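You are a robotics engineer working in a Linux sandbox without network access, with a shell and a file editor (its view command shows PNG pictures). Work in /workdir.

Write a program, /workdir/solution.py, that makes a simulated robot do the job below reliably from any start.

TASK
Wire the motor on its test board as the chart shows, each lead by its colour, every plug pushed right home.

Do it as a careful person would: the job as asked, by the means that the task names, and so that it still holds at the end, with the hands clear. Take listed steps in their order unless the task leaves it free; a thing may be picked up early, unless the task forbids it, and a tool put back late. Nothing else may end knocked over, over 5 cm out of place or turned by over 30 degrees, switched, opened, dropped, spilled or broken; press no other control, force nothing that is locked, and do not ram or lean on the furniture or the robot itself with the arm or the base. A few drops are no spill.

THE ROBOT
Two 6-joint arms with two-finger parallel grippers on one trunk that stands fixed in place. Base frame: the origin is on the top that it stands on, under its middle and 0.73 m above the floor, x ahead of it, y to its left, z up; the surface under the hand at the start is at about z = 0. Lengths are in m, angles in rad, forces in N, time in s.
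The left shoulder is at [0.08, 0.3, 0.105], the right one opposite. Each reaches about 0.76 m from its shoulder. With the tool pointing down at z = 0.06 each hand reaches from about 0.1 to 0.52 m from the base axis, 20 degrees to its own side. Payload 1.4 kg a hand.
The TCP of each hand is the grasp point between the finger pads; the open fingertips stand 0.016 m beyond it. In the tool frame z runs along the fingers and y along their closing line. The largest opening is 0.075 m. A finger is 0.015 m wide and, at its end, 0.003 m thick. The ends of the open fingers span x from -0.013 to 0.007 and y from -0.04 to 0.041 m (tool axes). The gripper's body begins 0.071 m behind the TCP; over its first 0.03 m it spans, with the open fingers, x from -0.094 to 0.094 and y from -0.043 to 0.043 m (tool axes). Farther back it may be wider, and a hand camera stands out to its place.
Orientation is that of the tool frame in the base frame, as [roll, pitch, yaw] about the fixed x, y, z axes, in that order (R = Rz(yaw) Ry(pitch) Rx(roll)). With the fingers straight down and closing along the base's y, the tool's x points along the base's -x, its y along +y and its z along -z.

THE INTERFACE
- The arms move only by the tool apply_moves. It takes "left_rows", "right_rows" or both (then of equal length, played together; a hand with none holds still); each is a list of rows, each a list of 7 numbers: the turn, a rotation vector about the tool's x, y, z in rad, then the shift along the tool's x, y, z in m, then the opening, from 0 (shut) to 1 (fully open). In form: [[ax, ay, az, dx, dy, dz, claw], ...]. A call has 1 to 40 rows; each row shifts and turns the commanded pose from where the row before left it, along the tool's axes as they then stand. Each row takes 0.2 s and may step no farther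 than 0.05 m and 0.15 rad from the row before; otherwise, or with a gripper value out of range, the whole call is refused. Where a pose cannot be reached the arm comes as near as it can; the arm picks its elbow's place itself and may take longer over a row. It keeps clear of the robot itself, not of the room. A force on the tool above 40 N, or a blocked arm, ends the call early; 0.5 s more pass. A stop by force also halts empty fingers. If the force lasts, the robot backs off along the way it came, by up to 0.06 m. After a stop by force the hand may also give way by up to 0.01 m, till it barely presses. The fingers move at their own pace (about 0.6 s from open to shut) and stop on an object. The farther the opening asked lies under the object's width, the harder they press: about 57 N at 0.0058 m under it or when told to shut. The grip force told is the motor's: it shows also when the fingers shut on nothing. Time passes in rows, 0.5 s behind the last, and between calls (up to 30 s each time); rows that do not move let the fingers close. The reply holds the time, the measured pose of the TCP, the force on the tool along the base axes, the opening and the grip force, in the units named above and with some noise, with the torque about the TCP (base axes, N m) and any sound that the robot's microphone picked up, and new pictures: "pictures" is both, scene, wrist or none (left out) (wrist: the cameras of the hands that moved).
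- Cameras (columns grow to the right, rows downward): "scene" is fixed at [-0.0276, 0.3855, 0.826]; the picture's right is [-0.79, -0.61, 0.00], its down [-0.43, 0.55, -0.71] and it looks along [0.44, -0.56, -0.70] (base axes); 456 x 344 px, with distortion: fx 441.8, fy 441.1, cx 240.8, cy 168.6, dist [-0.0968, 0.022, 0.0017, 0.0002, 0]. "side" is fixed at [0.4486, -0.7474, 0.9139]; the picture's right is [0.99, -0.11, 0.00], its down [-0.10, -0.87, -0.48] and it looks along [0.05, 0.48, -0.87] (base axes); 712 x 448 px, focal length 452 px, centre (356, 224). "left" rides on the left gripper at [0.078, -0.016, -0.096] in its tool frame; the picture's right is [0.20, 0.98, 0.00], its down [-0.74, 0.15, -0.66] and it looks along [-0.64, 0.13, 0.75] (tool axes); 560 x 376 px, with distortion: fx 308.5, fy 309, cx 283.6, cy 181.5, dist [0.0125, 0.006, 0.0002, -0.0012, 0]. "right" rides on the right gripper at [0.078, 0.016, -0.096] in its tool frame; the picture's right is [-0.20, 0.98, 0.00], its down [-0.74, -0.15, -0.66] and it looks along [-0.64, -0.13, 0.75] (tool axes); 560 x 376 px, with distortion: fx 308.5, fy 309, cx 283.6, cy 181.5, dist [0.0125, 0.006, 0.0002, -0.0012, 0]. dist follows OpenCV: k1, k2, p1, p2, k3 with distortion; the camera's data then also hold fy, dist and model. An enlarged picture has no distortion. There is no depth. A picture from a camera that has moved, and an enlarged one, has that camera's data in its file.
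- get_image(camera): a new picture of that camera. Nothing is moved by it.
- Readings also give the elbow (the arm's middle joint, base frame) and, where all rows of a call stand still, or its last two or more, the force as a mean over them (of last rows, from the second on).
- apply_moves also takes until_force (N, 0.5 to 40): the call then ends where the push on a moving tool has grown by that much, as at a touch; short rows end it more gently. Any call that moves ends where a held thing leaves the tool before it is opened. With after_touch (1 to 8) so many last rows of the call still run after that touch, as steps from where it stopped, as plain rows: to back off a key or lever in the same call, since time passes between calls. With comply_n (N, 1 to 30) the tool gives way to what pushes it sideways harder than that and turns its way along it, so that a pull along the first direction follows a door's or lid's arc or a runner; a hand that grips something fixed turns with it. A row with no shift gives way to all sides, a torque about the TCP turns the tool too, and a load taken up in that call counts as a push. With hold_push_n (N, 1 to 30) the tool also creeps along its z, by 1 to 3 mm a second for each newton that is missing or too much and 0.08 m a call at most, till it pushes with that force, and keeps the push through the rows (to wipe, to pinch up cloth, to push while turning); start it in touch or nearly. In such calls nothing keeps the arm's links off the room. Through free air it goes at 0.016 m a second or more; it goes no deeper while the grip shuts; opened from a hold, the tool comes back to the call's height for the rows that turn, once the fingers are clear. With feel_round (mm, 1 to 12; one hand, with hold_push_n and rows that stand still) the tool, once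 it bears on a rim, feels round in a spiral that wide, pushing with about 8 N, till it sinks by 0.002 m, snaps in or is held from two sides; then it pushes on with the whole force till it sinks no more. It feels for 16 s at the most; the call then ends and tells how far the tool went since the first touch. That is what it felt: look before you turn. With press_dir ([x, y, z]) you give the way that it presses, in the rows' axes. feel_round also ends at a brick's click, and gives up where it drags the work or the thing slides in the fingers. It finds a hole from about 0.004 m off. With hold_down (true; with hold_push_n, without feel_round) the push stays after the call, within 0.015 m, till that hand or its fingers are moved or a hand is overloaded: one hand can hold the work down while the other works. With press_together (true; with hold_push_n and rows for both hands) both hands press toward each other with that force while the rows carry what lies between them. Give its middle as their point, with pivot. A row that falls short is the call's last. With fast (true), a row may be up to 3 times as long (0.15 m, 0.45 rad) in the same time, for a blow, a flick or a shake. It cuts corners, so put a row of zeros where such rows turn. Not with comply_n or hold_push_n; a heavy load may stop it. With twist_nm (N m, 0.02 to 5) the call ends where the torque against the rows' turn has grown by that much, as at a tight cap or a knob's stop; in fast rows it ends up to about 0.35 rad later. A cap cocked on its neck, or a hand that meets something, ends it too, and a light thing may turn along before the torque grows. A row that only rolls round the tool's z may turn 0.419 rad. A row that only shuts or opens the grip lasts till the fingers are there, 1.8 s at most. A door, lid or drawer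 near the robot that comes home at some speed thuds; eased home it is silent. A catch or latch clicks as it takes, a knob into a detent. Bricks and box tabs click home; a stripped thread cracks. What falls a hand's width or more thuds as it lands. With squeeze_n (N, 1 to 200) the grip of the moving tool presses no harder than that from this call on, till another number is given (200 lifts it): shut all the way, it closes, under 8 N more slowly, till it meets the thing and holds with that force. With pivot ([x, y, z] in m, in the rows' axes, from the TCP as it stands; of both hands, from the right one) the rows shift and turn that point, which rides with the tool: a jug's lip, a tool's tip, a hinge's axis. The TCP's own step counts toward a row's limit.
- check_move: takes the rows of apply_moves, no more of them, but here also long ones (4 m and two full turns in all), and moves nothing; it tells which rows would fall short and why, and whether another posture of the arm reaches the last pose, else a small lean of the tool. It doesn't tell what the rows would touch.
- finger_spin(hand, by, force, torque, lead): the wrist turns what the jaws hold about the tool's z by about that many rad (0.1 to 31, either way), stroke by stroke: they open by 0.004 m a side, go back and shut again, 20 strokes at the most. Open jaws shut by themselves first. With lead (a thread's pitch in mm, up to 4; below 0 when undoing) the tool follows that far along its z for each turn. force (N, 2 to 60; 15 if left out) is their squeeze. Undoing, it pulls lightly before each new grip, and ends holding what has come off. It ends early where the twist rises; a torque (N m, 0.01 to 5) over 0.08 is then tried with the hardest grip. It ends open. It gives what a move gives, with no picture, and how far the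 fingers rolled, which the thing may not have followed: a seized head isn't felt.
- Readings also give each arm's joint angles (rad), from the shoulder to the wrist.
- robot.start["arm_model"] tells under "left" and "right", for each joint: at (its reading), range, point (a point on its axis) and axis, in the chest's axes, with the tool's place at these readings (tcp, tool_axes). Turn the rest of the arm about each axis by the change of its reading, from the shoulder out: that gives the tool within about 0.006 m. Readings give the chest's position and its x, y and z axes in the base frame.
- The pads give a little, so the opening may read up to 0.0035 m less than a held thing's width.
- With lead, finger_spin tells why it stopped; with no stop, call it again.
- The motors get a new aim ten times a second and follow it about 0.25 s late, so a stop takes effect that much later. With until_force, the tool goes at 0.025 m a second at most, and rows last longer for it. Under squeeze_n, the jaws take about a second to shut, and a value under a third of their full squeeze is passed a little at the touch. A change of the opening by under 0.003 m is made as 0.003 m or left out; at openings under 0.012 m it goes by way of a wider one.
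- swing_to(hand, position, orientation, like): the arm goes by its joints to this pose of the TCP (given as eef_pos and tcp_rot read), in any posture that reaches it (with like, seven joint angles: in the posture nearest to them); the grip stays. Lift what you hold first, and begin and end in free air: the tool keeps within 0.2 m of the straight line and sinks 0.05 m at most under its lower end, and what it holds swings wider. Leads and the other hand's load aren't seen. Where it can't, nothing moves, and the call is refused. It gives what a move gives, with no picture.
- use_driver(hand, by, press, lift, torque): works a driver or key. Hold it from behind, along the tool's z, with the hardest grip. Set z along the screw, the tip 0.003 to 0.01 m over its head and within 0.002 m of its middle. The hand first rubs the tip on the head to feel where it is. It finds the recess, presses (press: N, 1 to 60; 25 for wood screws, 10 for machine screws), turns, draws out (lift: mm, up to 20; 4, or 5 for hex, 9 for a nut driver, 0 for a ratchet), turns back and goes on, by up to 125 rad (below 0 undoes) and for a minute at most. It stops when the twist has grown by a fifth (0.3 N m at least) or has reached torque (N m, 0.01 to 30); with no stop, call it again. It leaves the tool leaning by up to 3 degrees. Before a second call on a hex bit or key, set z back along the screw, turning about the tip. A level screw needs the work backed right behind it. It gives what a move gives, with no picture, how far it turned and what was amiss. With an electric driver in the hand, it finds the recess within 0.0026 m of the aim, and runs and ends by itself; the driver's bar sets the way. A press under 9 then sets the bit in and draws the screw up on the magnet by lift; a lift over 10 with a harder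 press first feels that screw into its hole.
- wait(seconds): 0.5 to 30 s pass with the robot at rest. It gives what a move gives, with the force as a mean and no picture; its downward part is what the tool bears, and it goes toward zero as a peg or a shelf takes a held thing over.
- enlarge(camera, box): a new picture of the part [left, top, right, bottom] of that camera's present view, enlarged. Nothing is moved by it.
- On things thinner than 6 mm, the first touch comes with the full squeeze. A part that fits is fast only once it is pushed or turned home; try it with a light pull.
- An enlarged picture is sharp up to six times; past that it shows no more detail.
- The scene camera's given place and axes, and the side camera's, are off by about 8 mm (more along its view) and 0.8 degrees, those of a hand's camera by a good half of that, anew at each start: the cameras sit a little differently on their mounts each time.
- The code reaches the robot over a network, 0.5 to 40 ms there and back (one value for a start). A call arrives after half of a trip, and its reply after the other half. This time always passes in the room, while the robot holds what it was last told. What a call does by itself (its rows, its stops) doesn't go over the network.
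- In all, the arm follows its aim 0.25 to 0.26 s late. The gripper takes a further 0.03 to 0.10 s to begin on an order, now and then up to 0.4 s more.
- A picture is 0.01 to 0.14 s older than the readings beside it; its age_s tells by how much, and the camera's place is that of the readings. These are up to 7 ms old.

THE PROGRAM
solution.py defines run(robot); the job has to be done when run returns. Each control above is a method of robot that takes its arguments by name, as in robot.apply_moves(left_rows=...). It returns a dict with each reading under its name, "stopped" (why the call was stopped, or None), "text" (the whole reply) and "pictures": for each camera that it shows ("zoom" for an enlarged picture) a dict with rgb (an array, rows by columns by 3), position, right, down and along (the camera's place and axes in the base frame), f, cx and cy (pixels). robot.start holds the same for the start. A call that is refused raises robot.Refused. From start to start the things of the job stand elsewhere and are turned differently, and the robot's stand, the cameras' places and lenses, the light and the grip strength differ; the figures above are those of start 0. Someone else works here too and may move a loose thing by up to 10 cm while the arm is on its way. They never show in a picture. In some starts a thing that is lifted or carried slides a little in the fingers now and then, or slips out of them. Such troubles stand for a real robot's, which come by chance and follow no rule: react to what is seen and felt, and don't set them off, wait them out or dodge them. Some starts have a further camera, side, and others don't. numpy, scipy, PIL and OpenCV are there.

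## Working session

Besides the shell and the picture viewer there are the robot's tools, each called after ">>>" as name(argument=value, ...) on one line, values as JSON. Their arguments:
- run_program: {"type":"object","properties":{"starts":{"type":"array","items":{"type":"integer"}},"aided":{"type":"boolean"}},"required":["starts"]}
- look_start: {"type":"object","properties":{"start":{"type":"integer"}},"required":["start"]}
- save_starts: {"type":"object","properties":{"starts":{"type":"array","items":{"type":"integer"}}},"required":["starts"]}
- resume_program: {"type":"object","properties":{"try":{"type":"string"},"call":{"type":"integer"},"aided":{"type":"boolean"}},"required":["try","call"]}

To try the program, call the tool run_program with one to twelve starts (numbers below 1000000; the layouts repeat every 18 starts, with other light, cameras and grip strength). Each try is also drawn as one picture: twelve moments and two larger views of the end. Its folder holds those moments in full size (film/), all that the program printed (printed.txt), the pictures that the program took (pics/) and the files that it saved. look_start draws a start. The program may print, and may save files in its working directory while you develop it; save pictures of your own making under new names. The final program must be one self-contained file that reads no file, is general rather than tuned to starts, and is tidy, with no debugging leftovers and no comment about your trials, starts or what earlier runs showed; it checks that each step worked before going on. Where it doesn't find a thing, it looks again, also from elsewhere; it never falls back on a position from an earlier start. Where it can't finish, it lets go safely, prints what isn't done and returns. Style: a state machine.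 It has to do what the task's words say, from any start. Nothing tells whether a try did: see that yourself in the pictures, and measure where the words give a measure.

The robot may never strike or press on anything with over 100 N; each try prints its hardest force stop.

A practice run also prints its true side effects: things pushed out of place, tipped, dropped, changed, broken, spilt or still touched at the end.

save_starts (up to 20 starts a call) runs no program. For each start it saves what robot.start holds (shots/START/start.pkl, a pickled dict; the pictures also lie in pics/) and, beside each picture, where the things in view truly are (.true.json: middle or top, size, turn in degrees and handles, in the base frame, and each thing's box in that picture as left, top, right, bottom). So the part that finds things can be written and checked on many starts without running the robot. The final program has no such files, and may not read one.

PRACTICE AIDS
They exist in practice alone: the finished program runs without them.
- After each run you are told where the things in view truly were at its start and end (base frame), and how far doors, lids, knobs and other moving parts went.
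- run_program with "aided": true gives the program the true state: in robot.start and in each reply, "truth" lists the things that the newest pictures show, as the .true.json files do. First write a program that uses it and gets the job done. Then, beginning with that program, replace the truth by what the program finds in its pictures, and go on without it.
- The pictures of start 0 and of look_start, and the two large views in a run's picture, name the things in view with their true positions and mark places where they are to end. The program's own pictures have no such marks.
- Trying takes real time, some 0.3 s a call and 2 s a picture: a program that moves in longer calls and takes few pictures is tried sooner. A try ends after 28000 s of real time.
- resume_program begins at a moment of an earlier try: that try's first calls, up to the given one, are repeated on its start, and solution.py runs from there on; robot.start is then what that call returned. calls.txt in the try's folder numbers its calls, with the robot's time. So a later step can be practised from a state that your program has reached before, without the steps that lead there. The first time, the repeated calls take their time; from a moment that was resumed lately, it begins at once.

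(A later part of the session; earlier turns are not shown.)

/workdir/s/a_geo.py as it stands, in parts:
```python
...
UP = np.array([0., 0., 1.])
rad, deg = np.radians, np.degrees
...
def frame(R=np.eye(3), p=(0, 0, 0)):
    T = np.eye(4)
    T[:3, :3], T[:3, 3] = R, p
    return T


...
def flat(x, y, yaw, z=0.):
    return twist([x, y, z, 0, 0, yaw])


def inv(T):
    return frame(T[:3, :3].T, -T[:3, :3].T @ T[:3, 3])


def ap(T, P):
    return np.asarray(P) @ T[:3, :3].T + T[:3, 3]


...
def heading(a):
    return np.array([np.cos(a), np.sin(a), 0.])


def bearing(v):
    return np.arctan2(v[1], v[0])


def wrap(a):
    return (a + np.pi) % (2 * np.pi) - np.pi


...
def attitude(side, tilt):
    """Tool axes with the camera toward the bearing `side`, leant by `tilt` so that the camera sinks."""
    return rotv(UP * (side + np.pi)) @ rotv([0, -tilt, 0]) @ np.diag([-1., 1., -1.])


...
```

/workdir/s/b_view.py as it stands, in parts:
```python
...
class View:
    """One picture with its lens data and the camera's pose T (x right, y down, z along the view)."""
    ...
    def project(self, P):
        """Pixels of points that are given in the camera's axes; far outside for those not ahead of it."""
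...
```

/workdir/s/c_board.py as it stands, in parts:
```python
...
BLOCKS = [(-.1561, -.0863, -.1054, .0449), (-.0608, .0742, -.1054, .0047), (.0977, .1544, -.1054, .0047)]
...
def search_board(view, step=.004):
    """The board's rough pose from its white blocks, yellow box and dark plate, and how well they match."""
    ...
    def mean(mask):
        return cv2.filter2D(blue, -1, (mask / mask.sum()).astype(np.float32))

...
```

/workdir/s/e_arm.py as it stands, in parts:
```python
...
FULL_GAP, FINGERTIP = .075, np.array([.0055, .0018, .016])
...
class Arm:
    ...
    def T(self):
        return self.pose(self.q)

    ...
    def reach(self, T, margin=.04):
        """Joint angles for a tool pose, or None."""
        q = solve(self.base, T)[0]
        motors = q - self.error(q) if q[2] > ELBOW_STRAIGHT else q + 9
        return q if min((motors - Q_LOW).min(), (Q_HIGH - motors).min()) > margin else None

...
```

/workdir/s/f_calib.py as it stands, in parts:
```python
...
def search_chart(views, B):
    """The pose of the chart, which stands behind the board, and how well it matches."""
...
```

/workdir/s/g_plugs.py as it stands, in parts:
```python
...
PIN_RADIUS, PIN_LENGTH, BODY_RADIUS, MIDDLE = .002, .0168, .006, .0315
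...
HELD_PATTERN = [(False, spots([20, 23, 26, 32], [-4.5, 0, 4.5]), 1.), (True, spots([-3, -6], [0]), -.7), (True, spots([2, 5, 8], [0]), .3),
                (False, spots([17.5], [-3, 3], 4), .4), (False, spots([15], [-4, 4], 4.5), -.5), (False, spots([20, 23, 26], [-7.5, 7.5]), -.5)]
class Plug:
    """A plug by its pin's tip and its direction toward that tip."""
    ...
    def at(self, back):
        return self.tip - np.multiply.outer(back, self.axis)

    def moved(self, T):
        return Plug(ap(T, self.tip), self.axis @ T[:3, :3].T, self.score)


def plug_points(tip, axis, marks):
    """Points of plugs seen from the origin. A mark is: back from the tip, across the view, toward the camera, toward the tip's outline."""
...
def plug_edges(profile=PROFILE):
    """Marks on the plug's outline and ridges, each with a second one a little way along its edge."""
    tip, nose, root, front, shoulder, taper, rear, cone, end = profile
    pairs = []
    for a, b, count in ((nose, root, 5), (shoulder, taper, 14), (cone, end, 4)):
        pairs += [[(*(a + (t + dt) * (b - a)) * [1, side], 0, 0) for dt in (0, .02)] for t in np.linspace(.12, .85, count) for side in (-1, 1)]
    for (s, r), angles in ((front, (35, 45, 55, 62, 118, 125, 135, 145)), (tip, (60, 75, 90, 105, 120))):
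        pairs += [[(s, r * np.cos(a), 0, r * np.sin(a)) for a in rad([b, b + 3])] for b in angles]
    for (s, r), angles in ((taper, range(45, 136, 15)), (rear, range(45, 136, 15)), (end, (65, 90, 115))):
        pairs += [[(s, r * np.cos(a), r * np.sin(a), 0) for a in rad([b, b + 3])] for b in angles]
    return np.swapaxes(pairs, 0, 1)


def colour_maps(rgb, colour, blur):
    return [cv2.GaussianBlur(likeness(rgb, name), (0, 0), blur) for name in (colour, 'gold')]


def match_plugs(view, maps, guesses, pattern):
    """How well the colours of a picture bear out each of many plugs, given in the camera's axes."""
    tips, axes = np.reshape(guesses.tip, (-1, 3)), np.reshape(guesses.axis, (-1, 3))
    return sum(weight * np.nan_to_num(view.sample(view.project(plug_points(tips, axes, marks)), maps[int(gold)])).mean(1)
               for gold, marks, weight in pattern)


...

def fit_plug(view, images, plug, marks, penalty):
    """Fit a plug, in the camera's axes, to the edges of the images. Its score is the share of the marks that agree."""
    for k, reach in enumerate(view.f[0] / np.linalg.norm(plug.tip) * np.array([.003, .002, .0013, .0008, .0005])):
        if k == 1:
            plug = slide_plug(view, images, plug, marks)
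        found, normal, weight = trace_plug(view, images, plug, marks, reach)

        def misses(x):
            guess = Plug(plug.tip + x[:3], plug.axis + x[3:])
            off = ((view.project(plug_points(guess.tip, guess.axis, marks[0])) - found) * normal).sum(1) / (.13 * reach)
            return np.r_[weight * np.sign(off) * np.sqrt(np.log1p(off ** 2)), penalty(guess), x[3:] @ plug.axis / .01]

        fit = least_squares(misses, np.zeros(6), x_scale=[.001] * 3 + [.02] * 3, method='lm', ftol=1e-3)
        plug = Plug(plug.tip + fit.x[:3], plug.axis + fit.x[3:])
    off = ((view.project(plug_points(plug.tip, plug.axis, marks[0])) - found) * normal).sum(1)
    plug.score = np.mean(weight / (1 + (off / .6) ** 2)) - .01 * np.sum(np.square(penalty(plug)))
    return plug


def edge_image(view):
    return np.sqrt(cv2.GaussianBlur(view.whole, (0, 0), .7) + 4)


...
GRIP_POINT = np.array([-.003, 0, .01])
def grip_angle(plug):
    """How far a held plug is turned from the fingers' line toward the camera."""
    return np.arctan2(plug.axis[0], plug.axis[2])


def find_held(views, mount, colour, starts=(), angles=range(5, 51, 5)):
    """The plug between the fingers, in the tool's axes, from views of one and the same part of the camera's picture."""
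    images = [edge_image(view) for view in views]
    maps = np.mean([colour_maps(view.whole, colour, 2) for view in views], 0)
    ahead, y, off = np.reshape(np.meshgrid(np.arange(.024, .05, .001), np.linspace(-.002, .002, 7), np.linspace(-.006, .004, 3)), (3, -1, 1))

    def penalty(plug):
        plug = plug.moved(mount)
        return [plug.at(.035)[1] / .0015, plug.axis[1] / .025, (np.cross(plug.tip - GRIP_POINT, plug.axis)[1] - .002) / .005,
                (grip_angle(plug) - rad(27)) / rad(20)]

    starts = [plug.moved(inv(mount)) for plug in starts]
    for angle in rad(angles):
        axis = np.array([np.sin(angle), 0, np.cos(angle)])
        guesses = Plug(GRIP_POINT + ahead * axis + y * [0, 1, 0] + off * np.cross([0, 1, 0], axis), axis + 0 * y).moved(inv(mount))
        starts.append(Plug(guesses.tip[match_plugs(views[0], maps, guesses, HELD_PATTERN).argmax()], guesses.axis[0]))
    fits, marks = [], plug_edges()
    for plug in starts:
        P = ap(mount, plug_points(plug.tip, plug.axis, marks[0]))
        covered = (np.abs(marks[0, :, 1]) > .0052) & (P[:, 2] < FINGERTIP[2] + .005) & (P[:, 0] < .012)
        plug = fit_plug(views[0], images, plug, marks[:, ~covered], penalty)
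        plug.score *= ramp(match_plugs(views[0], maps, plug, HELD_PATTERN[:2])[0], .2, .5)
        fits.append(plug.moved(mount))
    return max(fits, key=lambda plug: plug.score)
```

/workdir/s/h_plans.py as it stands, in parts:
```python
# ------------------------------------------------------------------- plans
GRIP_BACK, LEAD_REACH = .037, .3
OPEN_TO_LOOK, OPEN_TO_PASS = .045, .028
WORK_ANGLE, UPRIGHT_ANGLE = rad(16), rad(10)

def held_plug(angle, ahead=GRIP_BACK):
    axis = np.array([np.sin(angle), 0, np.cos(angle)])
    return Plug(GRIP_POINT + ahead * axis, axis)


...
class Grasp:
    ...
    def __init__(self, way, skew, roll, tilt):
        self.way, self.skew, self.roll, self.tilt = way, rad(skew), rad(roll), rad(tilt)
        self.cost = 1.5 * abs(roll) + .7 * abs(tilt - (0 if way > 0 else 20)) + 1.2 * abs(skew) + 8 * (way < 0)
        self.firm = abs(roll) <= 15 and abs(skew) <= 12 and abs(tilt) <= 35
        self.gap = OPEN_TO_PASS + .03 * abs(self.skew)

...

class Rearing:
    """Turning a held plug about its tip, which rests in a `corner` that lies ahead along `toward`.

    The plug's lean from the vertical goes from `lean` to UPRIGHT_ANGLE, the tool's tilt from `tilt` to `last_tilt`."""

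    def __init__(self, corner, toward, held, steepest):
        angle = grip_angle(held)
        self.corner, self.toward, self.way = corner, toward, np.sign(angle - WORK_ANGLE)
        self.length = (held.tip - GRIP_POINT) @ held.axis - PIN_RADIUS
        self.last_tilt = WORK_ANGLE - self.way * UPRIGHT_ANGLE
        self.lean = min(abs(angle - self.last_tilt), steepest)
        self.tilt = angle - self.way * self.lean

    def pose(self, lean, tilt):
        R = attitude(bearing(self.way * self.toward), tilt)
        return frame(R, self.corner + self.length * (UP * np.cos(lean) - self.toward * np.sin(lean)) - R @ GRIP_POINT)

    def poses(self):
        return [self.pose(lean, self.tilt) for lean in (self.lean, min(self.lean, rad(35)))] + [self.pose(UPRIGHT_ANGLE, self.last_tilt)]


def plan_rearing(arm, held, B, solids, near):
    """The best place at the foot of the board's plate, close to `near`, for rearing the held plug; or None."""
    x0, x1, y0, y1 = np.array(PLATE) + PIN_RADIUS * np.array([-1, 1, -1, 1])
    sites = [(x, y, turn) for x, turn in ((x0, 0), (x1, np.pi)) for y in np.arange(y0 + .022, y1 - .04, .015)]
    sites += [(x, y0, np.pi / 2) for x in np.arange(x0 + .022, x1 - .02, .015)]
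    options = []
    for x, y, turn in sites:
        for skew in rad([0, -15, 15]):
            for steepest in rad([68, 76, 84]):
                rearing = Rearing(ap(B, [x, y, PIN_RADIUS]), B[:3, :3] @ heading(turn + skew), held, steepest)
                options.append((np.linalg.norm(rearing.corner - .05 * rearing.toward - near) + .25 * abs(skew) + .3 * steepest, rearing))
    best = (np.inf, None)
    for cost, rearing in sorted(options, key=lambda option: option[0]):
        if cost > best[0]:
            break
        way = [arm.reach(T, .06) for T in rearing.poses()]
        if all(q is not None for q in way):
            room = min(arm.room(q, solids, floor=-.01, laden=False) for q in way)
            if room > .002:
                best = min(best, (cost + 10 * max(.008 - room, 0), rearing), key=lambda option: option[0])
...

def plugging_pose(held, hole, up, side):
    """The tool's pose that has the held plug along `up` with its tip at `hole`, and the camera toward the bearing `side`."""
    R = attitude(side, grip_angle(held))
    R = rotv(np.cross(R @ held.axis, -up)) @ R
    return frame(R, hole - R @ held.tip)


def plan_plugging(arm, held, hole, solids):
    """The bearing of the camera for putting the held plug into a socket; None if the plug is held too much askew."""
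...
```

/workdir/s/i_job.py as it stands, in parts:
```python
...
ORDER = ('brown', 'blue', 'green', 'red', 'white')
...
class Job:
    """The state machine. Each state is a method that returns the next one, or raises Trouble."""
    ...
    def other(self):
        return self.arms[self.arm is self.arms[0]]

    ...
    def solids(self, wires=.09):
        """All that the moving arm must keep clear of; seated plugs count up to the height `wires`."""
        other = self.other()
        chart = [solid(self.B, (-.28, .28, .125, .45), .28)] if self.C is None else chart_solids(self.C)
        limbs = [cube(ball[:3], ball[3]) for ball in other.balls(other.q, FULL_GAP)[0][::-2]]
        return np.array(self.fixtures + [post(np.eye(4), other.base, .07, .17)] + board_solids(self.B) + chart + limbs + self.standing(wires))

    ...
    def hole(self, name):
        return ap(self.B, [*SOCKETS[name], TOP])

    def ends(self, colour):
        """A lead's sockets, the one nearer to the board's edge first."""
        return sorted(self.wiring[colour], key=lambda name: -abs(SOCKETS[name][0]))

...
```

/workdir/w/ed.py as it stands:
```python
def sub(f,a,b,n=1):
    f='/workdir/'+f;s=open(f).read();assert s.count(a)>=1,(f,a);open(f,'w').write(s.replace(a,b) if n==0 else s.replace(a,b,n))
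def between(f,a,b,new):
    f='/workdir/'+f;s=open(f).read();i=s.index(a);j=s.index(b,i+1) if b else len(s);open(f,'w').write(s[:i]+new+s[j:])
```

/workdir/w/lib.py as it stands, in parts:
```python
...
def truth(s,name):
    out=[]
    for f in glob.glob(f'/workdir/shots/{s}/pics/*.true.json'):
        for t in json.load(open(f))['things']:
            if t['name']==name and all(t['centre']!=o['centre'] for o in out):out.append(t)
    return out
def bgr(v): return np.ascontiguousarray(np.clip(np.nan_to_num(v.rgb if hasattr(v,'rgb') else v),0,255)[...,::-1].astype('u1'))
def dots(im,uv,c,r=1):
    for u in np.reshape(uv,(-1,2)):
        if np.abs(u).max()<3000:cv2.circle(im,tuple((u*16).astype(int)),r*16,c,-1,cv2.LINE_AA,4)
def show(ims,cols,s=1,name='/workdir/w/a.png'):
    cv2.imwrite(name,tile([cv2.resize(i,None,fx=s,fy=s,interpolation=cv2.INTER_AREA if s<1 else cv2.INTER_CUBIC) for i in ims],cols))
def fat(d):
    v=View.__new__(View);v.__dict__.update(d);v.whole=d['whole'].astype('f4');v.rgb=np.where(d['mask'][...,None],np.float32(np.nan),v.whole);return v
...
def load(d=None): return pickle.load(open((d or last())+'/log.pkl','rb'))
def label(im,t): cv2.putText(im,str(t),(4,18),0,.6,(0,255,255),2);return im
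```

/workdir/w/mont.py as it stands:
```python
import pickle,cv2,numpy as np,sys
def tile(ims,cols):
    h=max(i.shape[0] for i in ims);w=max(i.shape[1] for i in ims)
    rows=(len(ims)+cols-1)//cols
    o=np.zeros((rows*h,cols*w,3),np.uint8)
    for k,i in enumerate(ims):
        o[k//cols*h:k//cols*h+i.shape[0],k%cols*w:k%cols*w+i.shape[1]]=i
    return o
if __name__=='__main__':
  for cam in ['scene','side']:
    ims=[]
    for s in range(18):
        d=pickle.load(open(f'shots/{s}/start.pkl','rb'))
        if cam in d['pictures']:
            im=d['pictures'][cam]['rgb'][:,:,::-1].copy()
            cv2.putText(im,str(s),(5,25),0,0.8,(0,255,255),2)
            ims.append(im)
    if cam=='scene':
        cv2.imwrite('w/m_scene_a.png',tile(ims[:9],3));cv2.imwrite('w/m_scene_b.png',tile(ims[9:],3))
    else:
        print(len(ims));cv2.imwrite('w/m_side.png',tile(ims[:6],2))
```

View /workdir/w/a.png

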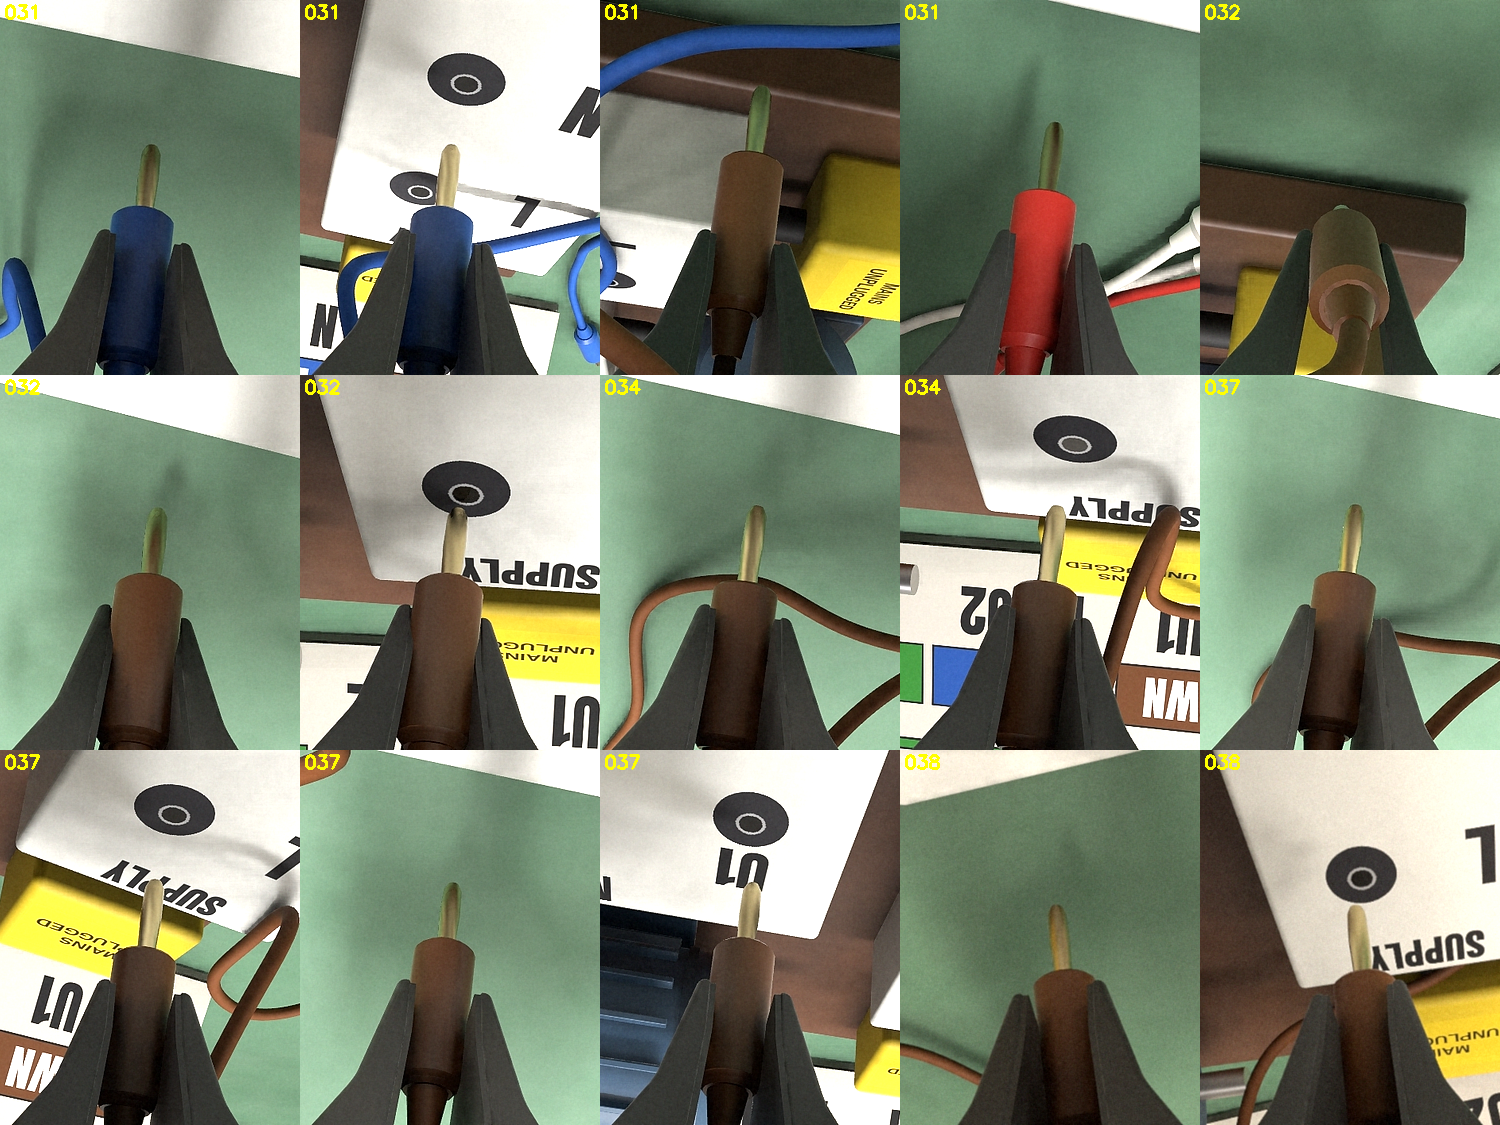

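```bash
cd /workdir; cp -r s w/s_ctx5; cat > w/e.py <<'E'
exec(open('/workdir/w/ed.py').read())
sub('s/g_plugs.py','def fit_plug(view, images, plug, marks, penalty):','def fit_plug(view, images, plug, marks, penalty, worth=None):')
sub('s/g_plugs.py','plug.score = np.mean(weight / (1 + (off / .6) ** 2))','plug.score = np.average(weight / (1 + (off / .6) ** 2), weights=worth)')
sub('s/g_plugs.py','((front, (35, 45, 55, 62, 118, 125, 135, 145))','((front, (22, 35, 45, 55, 62, 118, 125, 135, 145, 158))')
between('s/g_plugs.py','def find_held(','', '''def find_held(views, mount, colour, starts=(), angles=range(15, 56, 5)):
    """The plug between the fingers, in the tool's axes, from views of one and the same part of the camera's picture."""
    view, images = views[0], [edge_image(view) for view in views]
    maps = np.mean([colour_maps(view.whole, colour, 2) for view in views], 0)
    ahead, y, off = np.reshape(np.meshgrid(np.arange(.024, .05, .001), np.linspace(-.002, .002, 7), np.linspace(-.004, .004, 3)), (3, -1, 1))

    def penalty(plug):
        plug = plug.moved(mount)
        return [plug.at(.035)[1] / .0015, plug.axis[1] / .025, (np.cross(plug.tip - GRIP_POINT, plug.axis)[1] - .002) / .004,
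                (grip_angle(plug) - rad(30)) / rad(20)]

    starts = [plug.moved(inv(mount)) for plug in starts]
    for angle in rad(angles):
        axis = np.array([np.sin(angle), 0, np.cos(angle)])
        guesses = Plug(GRIP_POINT + ahead * axis + y * [0, 1, 0] + off * np.cross([0, 1, 0], axis), axis + 0 * y).moved(inv(mount))
        starts.append(Plug(guesses.tip[match_plugs(view, maps, guesses, HELD_PATTERN).argmax()], guesses.axis[0]))
    fits, marks = [], plug_edges()
    back, across, _, outline = marks[0].T
    worth = np.select([back < .001, outline > 0, back < .035], [3, 2, 1], .2)
    fingertips = view.project(ap(inv(mount), (FINGERTIP + [0, .005, 0]) * [(1, -1, 1), (1, 1, 1)]))
    for plug in starts:
        uv = view.project(plug_points(plug.tip, plug.axis, marks[0]))
        free = (np.abs(across) < .0058) | (uv[:, 1] < np.interp(uv[:, 0], *fingertips.T) - 3)
        plug = fit_plug(view, images, plug, marks[:, free], penalty, worth[free])
        plug.score = .7 * plug.score + .3 * match_plugs(view, maps, plug, HELD_PATTERN)[0]
        fits.append(plug.moved(mount))
    DBG[:] = fits  #D
    return max(fits, key=lambda plug: plug.score)
DBG = []  #D
''')
E
python3 w/e.py; cat > w/t14.py <<'E'
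exec(open('w/lib.py').read())
ims=[]
for d in sys.argv[1:]:
  for dd in glob.glob('runs/'+d+'*'):
    if not os.path.exists(dd+'/log.pkl'):continue
    for n,r in enumerate([r for r in load(dd) if r['tag']=='held']):
        vs=[fat(v) for v in r.get('views',[])]+[fat(r['v'])];t=time.time()
        p=find_held(vs,r['mount'],r['colour']);t=time.time()-t
        rivals=[q for q in DBG if np.linalg.norm(q.tip-p.tip)>.003]
        q=max(rivals,key=lambda q:q.score) if rivals else None
        print(dd[5:],n,r['colour'],(p.tip*1000).round(1),deg(grip_angle(p)).round(1),p.score.round(2),'off',(1000*np.cross(p.tip-GRIP_POINT,p.axis)[1]).round(1),'ahead',(1000*(p.tip-GRIP_POINT)@p.axis).round(1),'n',len(DBG)-len(rivals),'| rival',q and ((q.tip*1000).round(0),deg(grip_angle(q)).round(0),q.score.round(2)),'was',(r['held'][0]*1000).round(1),round(t,1))
        im=bgr(vs[-1].whole*1.4);q=p.moved(inv(r['mount']));dots(im,vs[-1].project(plug_points(q.tip,q.axis,plug_edges()[0])),(0,255,255));ims.append(label(im[70:,200:370].copy(),f'{dd[5:8]} {n}'))
show(ims,8,1.1)
E
python3 w/t14.py 031 032 034 037 038 | sed 's/np.float64//g;s/array//g'
```

```text
031_start13 0 blue [ 9.8  0.5 41.4] 27.1 0.96 off 2.9 ahead 33.8 n 6 | rival (([ 6.,  1., 44.]), (18.0), (0.78)) was [ 9.7  0.4 41.6] 1.0
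031_start13 1 blue [ 9.3  0.4 42.4] 28.1 0.98 off 4.4 ahead 34.4 n 5 | rival (([ 5.,  1., 49.]), (15.0), (0.72)) was [ 9.8  0.2 41.4] 0.7
031_start13 2 brown [19.8  0.5 47.3] 33.9 0.81 off 1.9 ahead 43.7 n 3 | rival (([16.,  1., 49.]), (23.0), (0.71)) was [19.8  0.5 47.4] 0.4
031_start13 3 red [13.2  0.3 44.4] 33.6 0.98 off 5.5 ahead 37.6 n 5 | rival (([10.,  0., 44.]), (20.0), (0.73)) was [13.2  0.3 44.6] 0.5
031_start13 4 red [13.2  0.5 44.7] 34.5 1.04 off 6.4 ahead 37.8 n 3 | rival (([18., -1., 34.]), (30.0), (0.86)) was [ 9.2  0.8 48.5] 0.4
032_start13 0 brown [ 7.1 -1.8 30.7] 34.5 0.48 off 3.4 ahead 22.8 n 3 | rival (([-1., -1., 43.]), (19.0), (0.43)) was [ 2.5 -3.5 36.5] 0.9
032_start13 1 brown [16.9  0.3 32.8] 27.1 0.94 off -7.3 ahead 29.4 n 6 | rival (([12.,  1., 39.]), (22.0), (0.84)) was [17.   0.3 32.7] 0.7
032_start13 2 brown [16.8  0.4 33.2] 27.7 0.98 off -6.7 ahead 29.8 n 5 | rival (([12.,  1., 40.]), (24.0), (0.86)) was [16.9  0.3 33.1] 0.7
034_start13 0 brown [16.1  0.3 35.6] 37.0 0.98 off 0.1 ahead 32.0 n 5 | rival (([11.,  1., 46.]), (44.0), (0.9)) was [16.   0.3 35.8] 0.6
034_start13 1 brown [15.8  0.4 36.3] 38.0 1.04 off 1.4 ahead 32.3 n 6 | rival (([11.,  1., 44.]), (20.0), (0.74)) was [15.8  0.4 36.3] 0.6
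037_start13 0 brown [13.2  0.5 41.5] 32.3 0.99 off 3.1 ahead 35.3 n 2 | rival (([16., -0., 36.]), (30.0), (0.93)) was [13.1  0.6 41.7] 0.8
037_start13 1 brown [12.8  0.5 42.4] 33.3 1.01 off 4.6 ahead 35.8 n 3 | rival (([18., -0., 31.]), (28.0), (0.85)) was [12.8  0.5 42.4] 0.9
037_start13 2 brown [ 9.2  0.8 47.7] 24.3 0.98 off 4.4 ahead 39.4 n 3 | rival (([ 6.,  1., 51.]), (17.0), (0.82)) was [ 9.1  0.8 47.8] 0.9
037_start13 3 brown [ 9.2  0.5 47.8] 18.5 0.78 off 0.4 ahead 39.7 n 3 | rival (([17., -0., 45.]), (39.0), (0.74)) was [15.3 -0.  45.2] 0.9
037_start13 4 brown [ 9.3  0.5 47.8] 24.6 0.87 off 4.6 ahead 39.5 n 1 | rival (([13., -0., 45.]), (32.0), (0.82)) was [10.9  0.1 43.4] 1.0
037_start13 5 brown [ 9.1  0.6 48.2] 24.9 1.0 off 5.1 ahead 39.8 n 2 | rival (([13.,  0., 46.]), (38.0), (0.88)) was [ 9.1  0.6 48.2] 0.9
037_start13 6 brown [ 9.3  0.5 48. ] 24.9 0.96 off 4.9 ahead 39.6 n 2 | rival (([14., -0., 44.]), (38.0), (0.85)) was [ 9.3  0.5 48. ] 0.9
037_start13 7 brown [ 9.3  0.6 47.9] 24.8 0.93 off 4.8 ahead 39.6 n 3 | rival (([15., -0., 45.]), (41.0), (0.82)) was [ 9.3  0.6 48. ] 0.9
037_start13 8 brown [ 9.4  0.6 48. ] 25.3 0.94 off 5.0 ahead 39.7 n 2 | rival (([15., -0., 42.]), (34.0), (0.89)) was [ 9.4  0.6 48. ] 0.8
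038_start0 0 brown [ 9.2  0.2 38.7] 29.1 0.87 off 3.3 ahead 31.0 n 5 | rival (([12.,  1., 33.]), (27.0), (0.8)) was [ 2.5 -1.2 51.1] 0.9
038_start0 1 brown [ 8.9 -0.2 40.2] 32.1 0.87 off 6.1 ahead 31.9 n 2 | rival (([16.,  1., 34.]), (49.0), (0.72)) was [ 3.4 -1.2 50.4] 1.0
```

View /workdir/w/a.png

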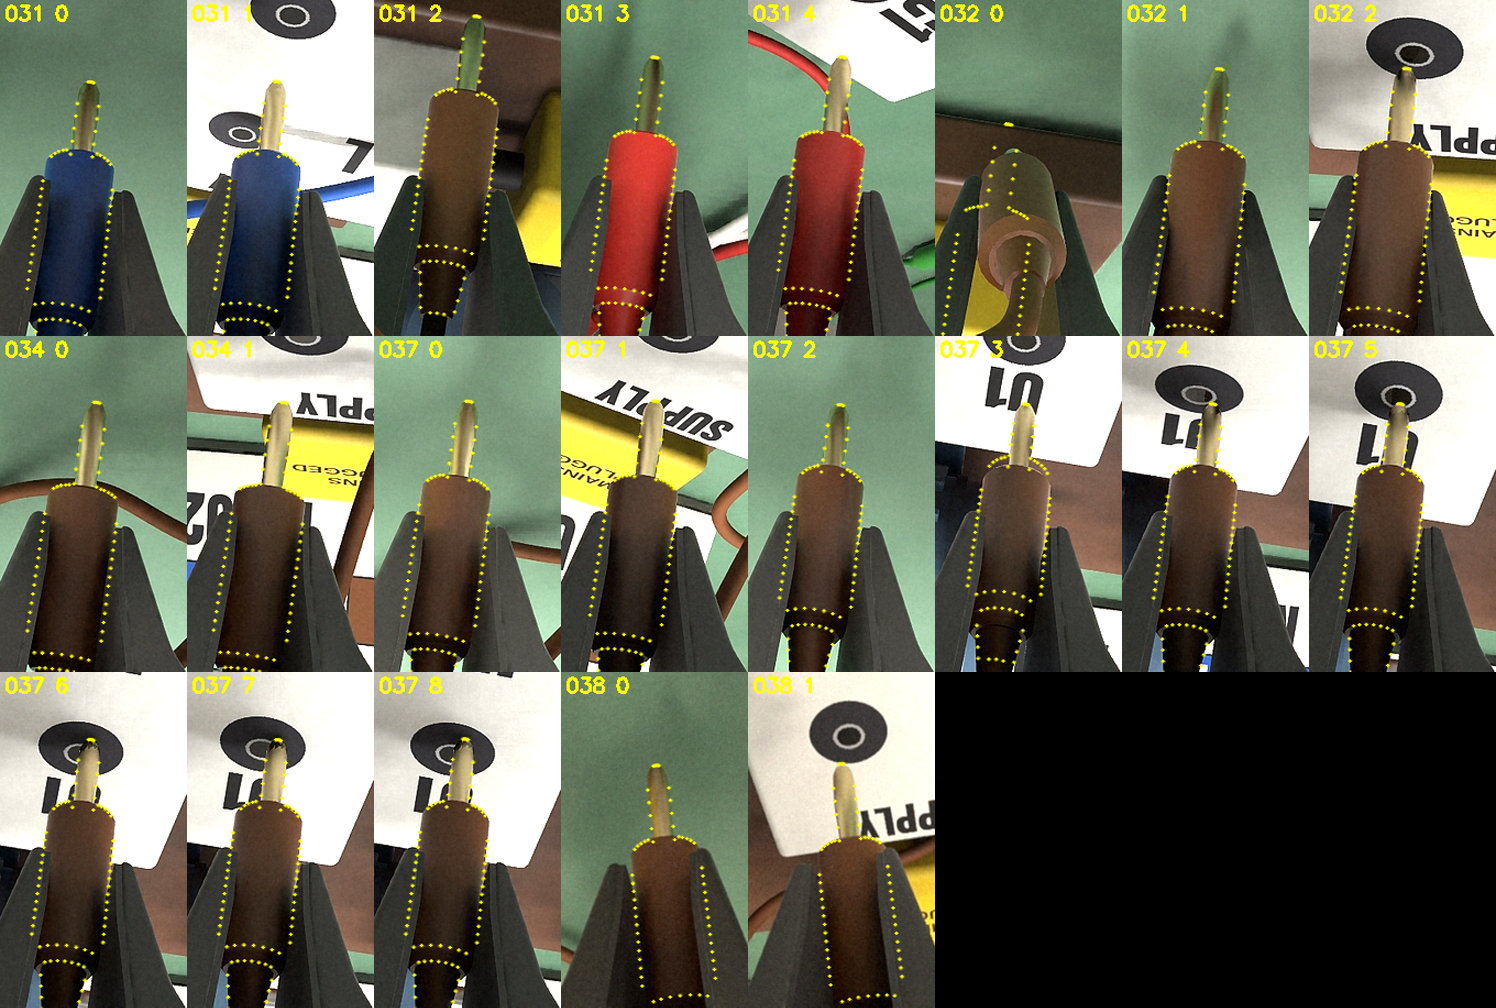

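```bash
cd /workdir; df -h . | tail -1; du -sh runs/037*; cat > w/e.py <<'E'
exec(open('/workdir/w/ed.py').read())
H='s/h_plans.py';J='s/i_job.py'
sub(H,'WORK_ANGLE, UPRIGHT_ANGLE = rad(16), rad(10)','WORK_ANGLE, UPRIGHT_ANGLE, WALL_HEIGHT = rad(29), rad(12), .028')
sub(H,'GRIP_BACK, LEAD_REACH = .037, .3','GRIP_BACK, LEAD_REACH = .038, .3')
sub(H,"self.cost = 1.5 * abs(roll) + .7 * abs(tilt - (0 if way > 0 else 20)) + 1.2 * abs(skew) + 8 * (way < 0)\n        self.firm = abs(roll) <= 15 and abs(skew) <= 12 and abs(tilt) <= 35",
"self.cost = 1.5 * abs(roll) + .7 * abs(tilt + 5) + 1.2 * abs(skew) + 35 * (way < 0) + 15 * (tilt > 15)\n        self.firm = abs(roll) <= 15 and abs(skew) <= 12 and abs(tilt) <= 35")
between(H,'class Rearing:','def plugging_pose(','''class Rearing:
    """Turning a held plug about its tip, which rests at `spot` on a wall that lies ahead along `toward`.

    The plug's lean from the vertical goes from `lean` to UPRIGHT_ANGLE, the tool's tilt from `tilt` to `last_tilt`."""

    def __init__(self, spot, toward, held, steepest):
        self.spot, self.toward, self.last_tilt = spot, toward, WORK_ANGLE - UPRIGHT_ANGLE
        self.length = (held.tip - GRIP_POINT) @ held.axis - PIN_RADIUS
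        self.lean = min(grip_angle(held) - self.last_tilt, steepest)
        self.tilt = grip_angle(held) - self.lean

    def pose(self, lean, tilt):
        """The hand rises a little faster than the arc, so that the tip slides up the wall and does not jam."""
        R, rise = attitude(bearing(self.toward), tilt), .006 * (self.lean - lean)
        return frame(R, self.spot + rise * UP + self.length * (UP * np.cos(lean) - self.toward * np.sin(lean)) - R @ GRIP_POINT)

    def poses(self):
        return [self.pose(lean, self.tilt) for lean in (self.lean, min(self.lean, rad(35)))] + [self.pose(UPRIGHT_ANGLE, self.last_tilt)]


def plan_rearing(arm, held, B, solids, near):
    """The best place on the outer wall of a block, close to `near`, for rearing the held plug; or None."""
    sites = [(x, y, turn) for x, turn, block in ((BLOCKS[0][0], 0, BLOCKS[0]), (BLOCKS[2][1], np.pi, BLOCKS[2]))
             for y in np.arange(block[2] + .016, block[3] - .015, .011)]
    sites += [(x, block[2], np.pi / 2) for block in BLOCKS for x in np.arange(block[0] + .016, block[1] - .015, .012)]
    options = []
    for x, y, turn in sites:
        for skew in rad([0, -15, 15]):
            for steepest in rad([66, 72]):
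                rearing = Rearing(ap(B, [x, y, WALL_HEIGHT] - PIN_RADIUS * heading(turn)), B[:3, :3] @ heading(turn + skew), held, steepest)
                options.append((.5 * np.linalg.norm(rearing.spot - .05 * rearing.toward - near) + .25 * abs(skew) + .3 * steepest, rearing))
    best = (np.inf, None)
    for cost, rearing in sorted(options, key=lambda option: option[0]):
        if cost > best[0]:
            break
        way = [arm.reach(T, .06) for T in rearing.poses()]
        if all(q is not None for q in way) and np.linalg.norm(rearing.spot - near) < LEAD_REACH - .04:
            room = min(arm.room(q, solids, laden=False) for q in way[:2])
            if min(room, arm.room(way[2], solids[:1], laden=False)) > .001:
                best = min(best, (cost + 8 * max(.008 - room, 0), rearing), key=lambda option: option[0])
    return best[1]


''')
E
python3 w/e.py; cat w/t13.py; cat w/t12.py
```

```text
/dev/vda        252G  2.6G   79G   4% /
69M	runs/037_start13
exec(open('w/lib.py').read())
G=pickle.load(open('w/guard.pkl','rb'));rows=[]
for z,tilt,turn,yaw,r,why in G:
    T=frame(attitude(np.pi+yaw+rad(turn),rad(tilt)),r*heading(yaw)+z*UP)
    if 'body' not in why:continue
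    q=solve(np.zeros(3),T)[0];_,Pj,ax=chain(np.zeros(3),q)
    tool=np.r_[fingers(.011),PALM,[(.087,-.016,-.106,.018)]];Pw=ap(T,tool[:,:3])
    own=np.hypot(np.maximum(np.hypot(Pw[:,0],Pw[:,1])-.07,0),np.maximum(Pw[:,2]-.17,0))-tool[:,3]
    pole=np.hypot(Pw[:,0]+.04,Pw[:,1]+.3)-.045-tool[:,3]
    c=Pw[-1]@rotv(UP*q[0])
    rows.append((own.min(),own.argmin(),pole.min(),z,tilt,turn,yaw,r,*c,*q[1:]))
rows=np.array(sorted(rows,reverse=True));np.set_printoptions(precision=3,linewidth=200);print(rows[:36]);print(np.percentile(rows[36:,0],[0,25,50,75,100]))
exec(open('w/lib.py').read())
R=load('runs/031_start13')
for r in [r for r in load('runs/025_start13') if r['tag']=='held']+[r for r in R if r['tag']=='held']:
    t=time.time();p=find_held([fat(r['v'])],r['mount'],r['colour']);print(r['colour'],p.tip*1000,deg(grip_angle(p)).round(1),p.score.round(2),np.cross(p.tip-GRIP_POINT,p.axis)[1].round(4),round(time.time()-t,1))
ims=[]
for r in [r for r in R if r['tag']=='seek'][4:10]:
    v=fat(r['v']);im=bgr(v.whole);t=time.time()
    for c in COLOURS:
        for p in find_loose(v,c,np.array(board_solids(r['B'])),np.array(chart_solids(r['C'])+[post(r['B'],SOCKETS[k],.009,.095) for k in r['seated']])):
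            uv=v.pixels(p.at(np.array([0,.055])));dots(im,uv[0],(0,255,255),2);dots(im,uv[1],(255,0,255),2);cv2.putText(im,f'{c[:2]}{p.score:.1f}',tuple(uv[1].astype(int)),0,.45,(0,255,255),1)
    ims.append(im);print(time.time()-t)
show(ims,3,.9)
```

```bash
cd /workdir; cat w/t10.py; cat w/t11.py; python3 -c "
import json,glob
d=json.load(open(glob.glob('shots/0/pics/*scene.true.json')[0]))
for t in d['things']:print({k:v for k,v in t.items() if k!='box'})" | cut -c1-230
```

```text
exec(open('w/lib.py').read())
class Rb:pass
def grasps(arm,plug,S):
    out=[]
    for flip in(0,np.pi):
      for yaw in(0,-15,15):
        for side in range(-50,51,5):
          for tilt in range(-40,61,10):
            out.append((abs(side)*1.5+abs(tilt)*.7+abs(yaw)*2+5*(flip>0),flip,yaw,side,tilt))
    for c,flip,yaw,side,tilt in sorted(out):
        a=bearing(plug.axis)+rad(yaw);R=rotv(heading(a)*rad(side))@attitude(a+flip,rad(tilt));q=arm.reach(frame(R,plug.at(.036)-R@GRIP_POINT))
        if q is not None and arm.room(q,S,.026,-.02)>.008:return f'{"pc"[int(flip>0)]}{yaw:+d}/{side:+d}/{tilt:+d}'
    return '-----'
for s in range(18):
    rb=Rb();rb.start=d=pickle.load(open(f'shots/{s}/start.pkl','rb'));v=View(d['pictures']['scene']);sc,B=search_board(v)
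    t=truth(s,'motor test board');B0=B
    sc,C=search_chart([v],B)
    if t:B=flat(*t[0]['centre'][:2],rad(t[0]['yaw']));C=B@inv(B0)@C
    t=truth(s,'wiring chart')
    if t:C1=flat(*t[0]['centre'][:2],rad(t[0]['yaw']))@flat(0,-.0965,0);e=(inv(C1)@C);print('   chart err',e[:2,3],deg(bearing(e[:,0])).round(1));B=C1@inv(C)@B;C=C1
    S=np.array(board_solids(B)+chart_solids(C));arms=sorted([Arm(rb,h) for h in('left','right')],key=lambda a:np.linalg.norm(a.base-B[:3,3]));o=[]
    for c in('green','brown','red'):
        ps=truth(s,c+' plug');l=truth(s,c+' lead')
        for p in ps:
            ax=unit((np.mean([q['centre'] for q in ps],0)-l[0]['centre'])*[1,1,0]) if l else -B[:3,0]
            pl=Plug(np.array(p['centre'])+.0275*ax,ax);o.append(c[0]+' '+grasps(arms[0],pl,S)+('|'+grasps(arms[1],pl,S) if arms[0].hand=='left' and c!='red' else ''))
    print(s,arms[0].hand[0],round(sc,2),'  '.join(o))
exec(open('w/lib.py').read())
r=[r for r in load('runs/025_start13') if r['tag']=='held'][0];v=fat(r['v']);ims=[]
for a in (40,50,60,70):
    p=find_held([v],r['mount'],'blue',rad(a),rad(4));print(p.tip,deg(grip_angle(p)),p.score,p.at(.035),np.cross(p.tip - GRIP_POINT, p.axis)[1])
    im=bgr(v.whole);p=p.moved(inv(r['mount']));dots(im,v.project(plug_points(p.tip,p.axis,plug_edges()[0])),(0,255,255));ims.append(im[100:,150:420])
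show(ims,4,1.3)
{'name': 'brown lead', 'centre': [0.694, -0.322, 0.002], 'corners': [[0.616, -0.277, 0.006], [0.74, -0.382, 0.002], [0.761, -0.36, 0.002], [0.64, -0.25, 0.006]], 'top_z': 0.006}
{'name': 'brown plug', 'centre': [0.597, -0.26, 0.006], 'size': [0.012, 0.012, 0.055], 'yaw': 55.0, 'tilt': 90, 'foot_top_z': [0.0, 0.012]}
{'name': 'brown plug', 'centre': [0.621, -0.233, 0.006], 'size': [0.012, 0.012, 0.055], 'yaw': 50.0, 'tilt': 90, 'foot_top_z': [0.0, 0.012]}
{'name': 'blue lead', 'centre': [0.467, -0.482, 0.002], 'corners': [[0.38, -0.461, 0.006], [0.529, -0.527, 0.002], [0.541, -0.501, 0.002], [0.395, -0.429, 0.006]], 'top_z': 0.006}
{'name': 'blue plug', 'centre': [0.357, -0.451, 0.006], 'size': [0.012, 0.012, 0.055], 'yaw': 67.0, 'tilt': 90, 'foot_top_z': [0.0, 0.012]}
{'name': 'blue plug', 'centre': [0.372, -0.418, 0.006], 'size': [0.012, 0.012, 0.055], 'yaw': 67.0, 'tilt': 90, 'foot_top_z': [0.0, 0.012]}
{'name': 'green lead', 'centre': [0.72, -0.214, 0.002], 'corners': [[0.737, -0.288, 0.002], [0.765, -0.277, 0.002], [0.701, -0.127, 0.006], [0.668, -0.141, 0.006]], 'top_z': 0.006}
{'name': 'green plug', 'centre': [0.657, -0.118, 0.006], 'size': [0.012, 0.012, 0.055], 'yaw': 30.0, 'tilt': 90, 'foot_top_z': [0.0, 0.012]}
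{'name': 'green plug', 'centre': [0.69, -0.103, 0.006], 'size': [0.012, 0.012, 0.055], 'yaw': 26.0, 'tilt': 90, 'foot_top_z': [0.0, 0.012]}
{'name': 'red lead', 'centre': [0.623, -0.364, 0.002], 'corners': [[0.548, -0.315, 0.006], [0.665, -0.424, 0.002], [0.686, -0.407, 0.002], [0.574, -0.29, 0.006]], 'top_z': 0.006}
{'name': 'red plug', 'centre': [0.53, -0.297, 0.006], 'size': [0.012, 0.012, 0.055], 'yaw': 117.0, 'tilt': 90, 'foot_top_z': [0.0, 0.012]}
{'name': 'red plug', 'centre': [0.555, -0.272, 0.006], 'size': [0.012, 0.012, 0.055], 'yaw': -141.0, 'tilt': 90, 'foot_top_z': [0.0, 0.012]}
{'name': 'white lead', 'centre': [0.555, -0.437, 0.002], 'corners': [[0.586, -0.506, 0.002], [0.611, -0.49, 0.002], [0.52, -0.355, 0.006], [0.49, -0.375, 0.006]], 'top_z': 0.006}
{'name': 'white plug', 'centre': [0.476, -0.354, 0.006], 'size': [0.012, 0.012, 0.055], 'yaw': 41.0, 'tilt': 90, 'foot_top_z': [0.0, 0.012]}
{'name': 'white plug', 'centre': [0.505, -0.334, 0.006], 'size': [0.012, 0.012, 0.055], 'yaw': 37.0, 'tilt': 90, 'foot_top_z': [0.0, 0.012]}
{'name': 'motor test board', 'centre': [0.353, -0.159, 0.048], 'size': [0.33, 0.23, 0.096], 'yaw': -47.0, 'tilt': 0, 'foot_top_z': [0.0, 0.096]}
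```

```bash
cd /workdir; cat > w/lay.py <<'E'
exec(open('w/lib.py').read())
out={}
for s in range(18):
    d=pickle.load(open(f'shots/{s}/start.pkl','rb'));v=View(d['pictures']['scene']);sc,B=search_board(v);B0=B
    sc,C=search_chart([v],B);t=truth(s,'motor test board')
    if t:B=flat(*t[0]['centre'][:2],rad(t[0]['yaw']));C=B@inv(B0)@C
    out[s]=(B,C)
pickle.dump(out,open('w/layouts.pkl','wb'))
E
python3 w/lay.py; cat > w/t16.py <<'E'
exec(open('w/lib.py').read())
L=pickle.load(open('w/layouts.pkl','rb'))
class Rb:pass
W=dict(brown=['L','U1'],blue=['N','U2'],green=['PE','E'],red=['C1','Z1'],white=['C2','Z2'])
for s in map(int,sys.argv[1:]):
    rb=Rb();rb.start=pickle.load(open(f'shots/{s}/start.pkl','rb'));j=Job(rb);j.B,j.C=L[s];j.wiring=W
    j.arm=j.worker=min(j.arms,key=lambda a:np.linalg.norm(a.base-j.B[:3,3]));o=j.other();o.read=np.array([np.sign(o.base[1])*.6,-.55,.35,1,0,0])
    print(s,j.arm.hand,ap(inv(j.B),j.arm.base)[:2]);t=time.time()
    for c in ORDER:
        row=''
        for k,name in enumerate(j.ends(c)):
            j.socket=name;S=j.solids();near=j.hole(j.ends(c)[0]);row+=f' {name:2}'
            for a in (85,105):
                r=plan_rearing(j.arm,held_plug(rad(a)),j.B,S,near)
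                row+=' ------------' if r is None else ' (%4.0f %4.0f %3.0f)'%(*ap(inv(j.B),r.spot)[:2]*1000,deg(bearing(j.B[:3,:3].T@r.toward)))
            for a in (22,30,38):
                b=plan_plugging(j.arm,held_plug(rad(a)),j.hole(name),S);row+=' ----' if b is None else ' %4.0f'%deg(wrap(b-bearing(j.arm.base-j.hole(name))))
            j.seated[name]=c
        print(' ',row)
    print(round(time.time()-t))
E
python3 w/t16.py 0 6 13 9 
```

```text
0 right [-0.0967 -0.3104]
   L  (-158   10   0) (-158   10   0)    0    0    0 U1 (-158   10   0) (-158   10   0)    0  -10  -20
   N  (-158  -34   0) (-158  -56   0)    0  -20  -30 U2 (-158  -34   0) (-158  -56   0)  -20  -30  -40
   PE (-158  -78   0) (-158   21   0)  -20  -30  -40 E  (-158  -78   0) (-158   21   0)   30   40   40
   C1 ( 156  -34 180) ( 156  -34 180)    0    0    0 Z1 ( 156  -34 180) ( 156  -34 180)    0    0  -10
   C2 ( 156  -78 180) ( 156  -12 180)    0    0    0 Z2 ( 156  -78 180) ( 156  -12 180)  -30   30   40
2
6 right [ 0.1202 -0.2263]
   L  (-158   10   0) (-158   10   0)    0    0    0 U1 (-158   10   0) (-158   10   0)  -20  -30  -30
   N  (-158  -34   0) (-158  -56   0)    0    0  -20 U2 (-158  -34   0) (-158  -56   0)  -30  -40  -40
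   PE (-158  -78   0) (-158   21   0)    0  -20  -30 E  (-158  -78   0) (-158   21   0)  -40   50   50
   C1 ( 156  -34 180) ( 156  -34 180)  -40  -40   50 Z1 ( 156  -34 180) ( 156  -34 180)  -30  -40  -40
   C2 ( 156  -78 180) ( 156  -12 180)   80  -70 ---- Z2 ( 156  -78 180) ( 156  -12 180)   60   70   70
2
13 left [-0.164 -0.232]
   L  (-158   10   0) (-158  -23   0)   20   30   30 U1 (-158   10   0) (-158  -23   0)   20   30   40
   N  (-158  -34   0) (-158  -12   0)   30   40   40 U2 (-158  -34   0) (-158  -12   0)   40   40   40
   PE (-158  -78   0) (-158  -12   0)  -60  -70  -70 E  (-158  -78   0) (-158  -12   0)  -40  -40   50
   C1 ( 156  -34 180) ( 156  -34 180)    0    0    0 Z1 ( 156  -34 180) ( 156  -34 180)    0    0   20
   C2 ( 138 -107  90) ( 156  -89 180)    0    0    0 Z2 ( 138 -107  90) ( 156  -89 180)    0  -30   50
2
9 left [-0.1915 -0.2503]
   L  (-158   10  -0) (-158  -12  -0)    0   20   30 U1 (-158   10  -0) (-158  -12  -0)    0   20   30
   N  (-158  -34  -0) (-158  -23  -0)   20   30   40 U2 (-158  -34  -0) (-158  -23  -0)   30   30   40
   PE (-158  -78  -0) (-158  -23  -0)   40   40  -50 E  (-158  -78  -0) (-158  -23  -0)    0  -30  -40
   C1 ( 156  -34 180) ( 156  -34 180)    0    0    0 Z1 ( 156  -34 180) ( 156  -34 180)    0    0    0
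   C2 ( 156  -78 180) ( 156  -89 180)    0    0    0 Z2 ( 156  -78 180) ( 156  -89 180)    0  -20  -30
2
```

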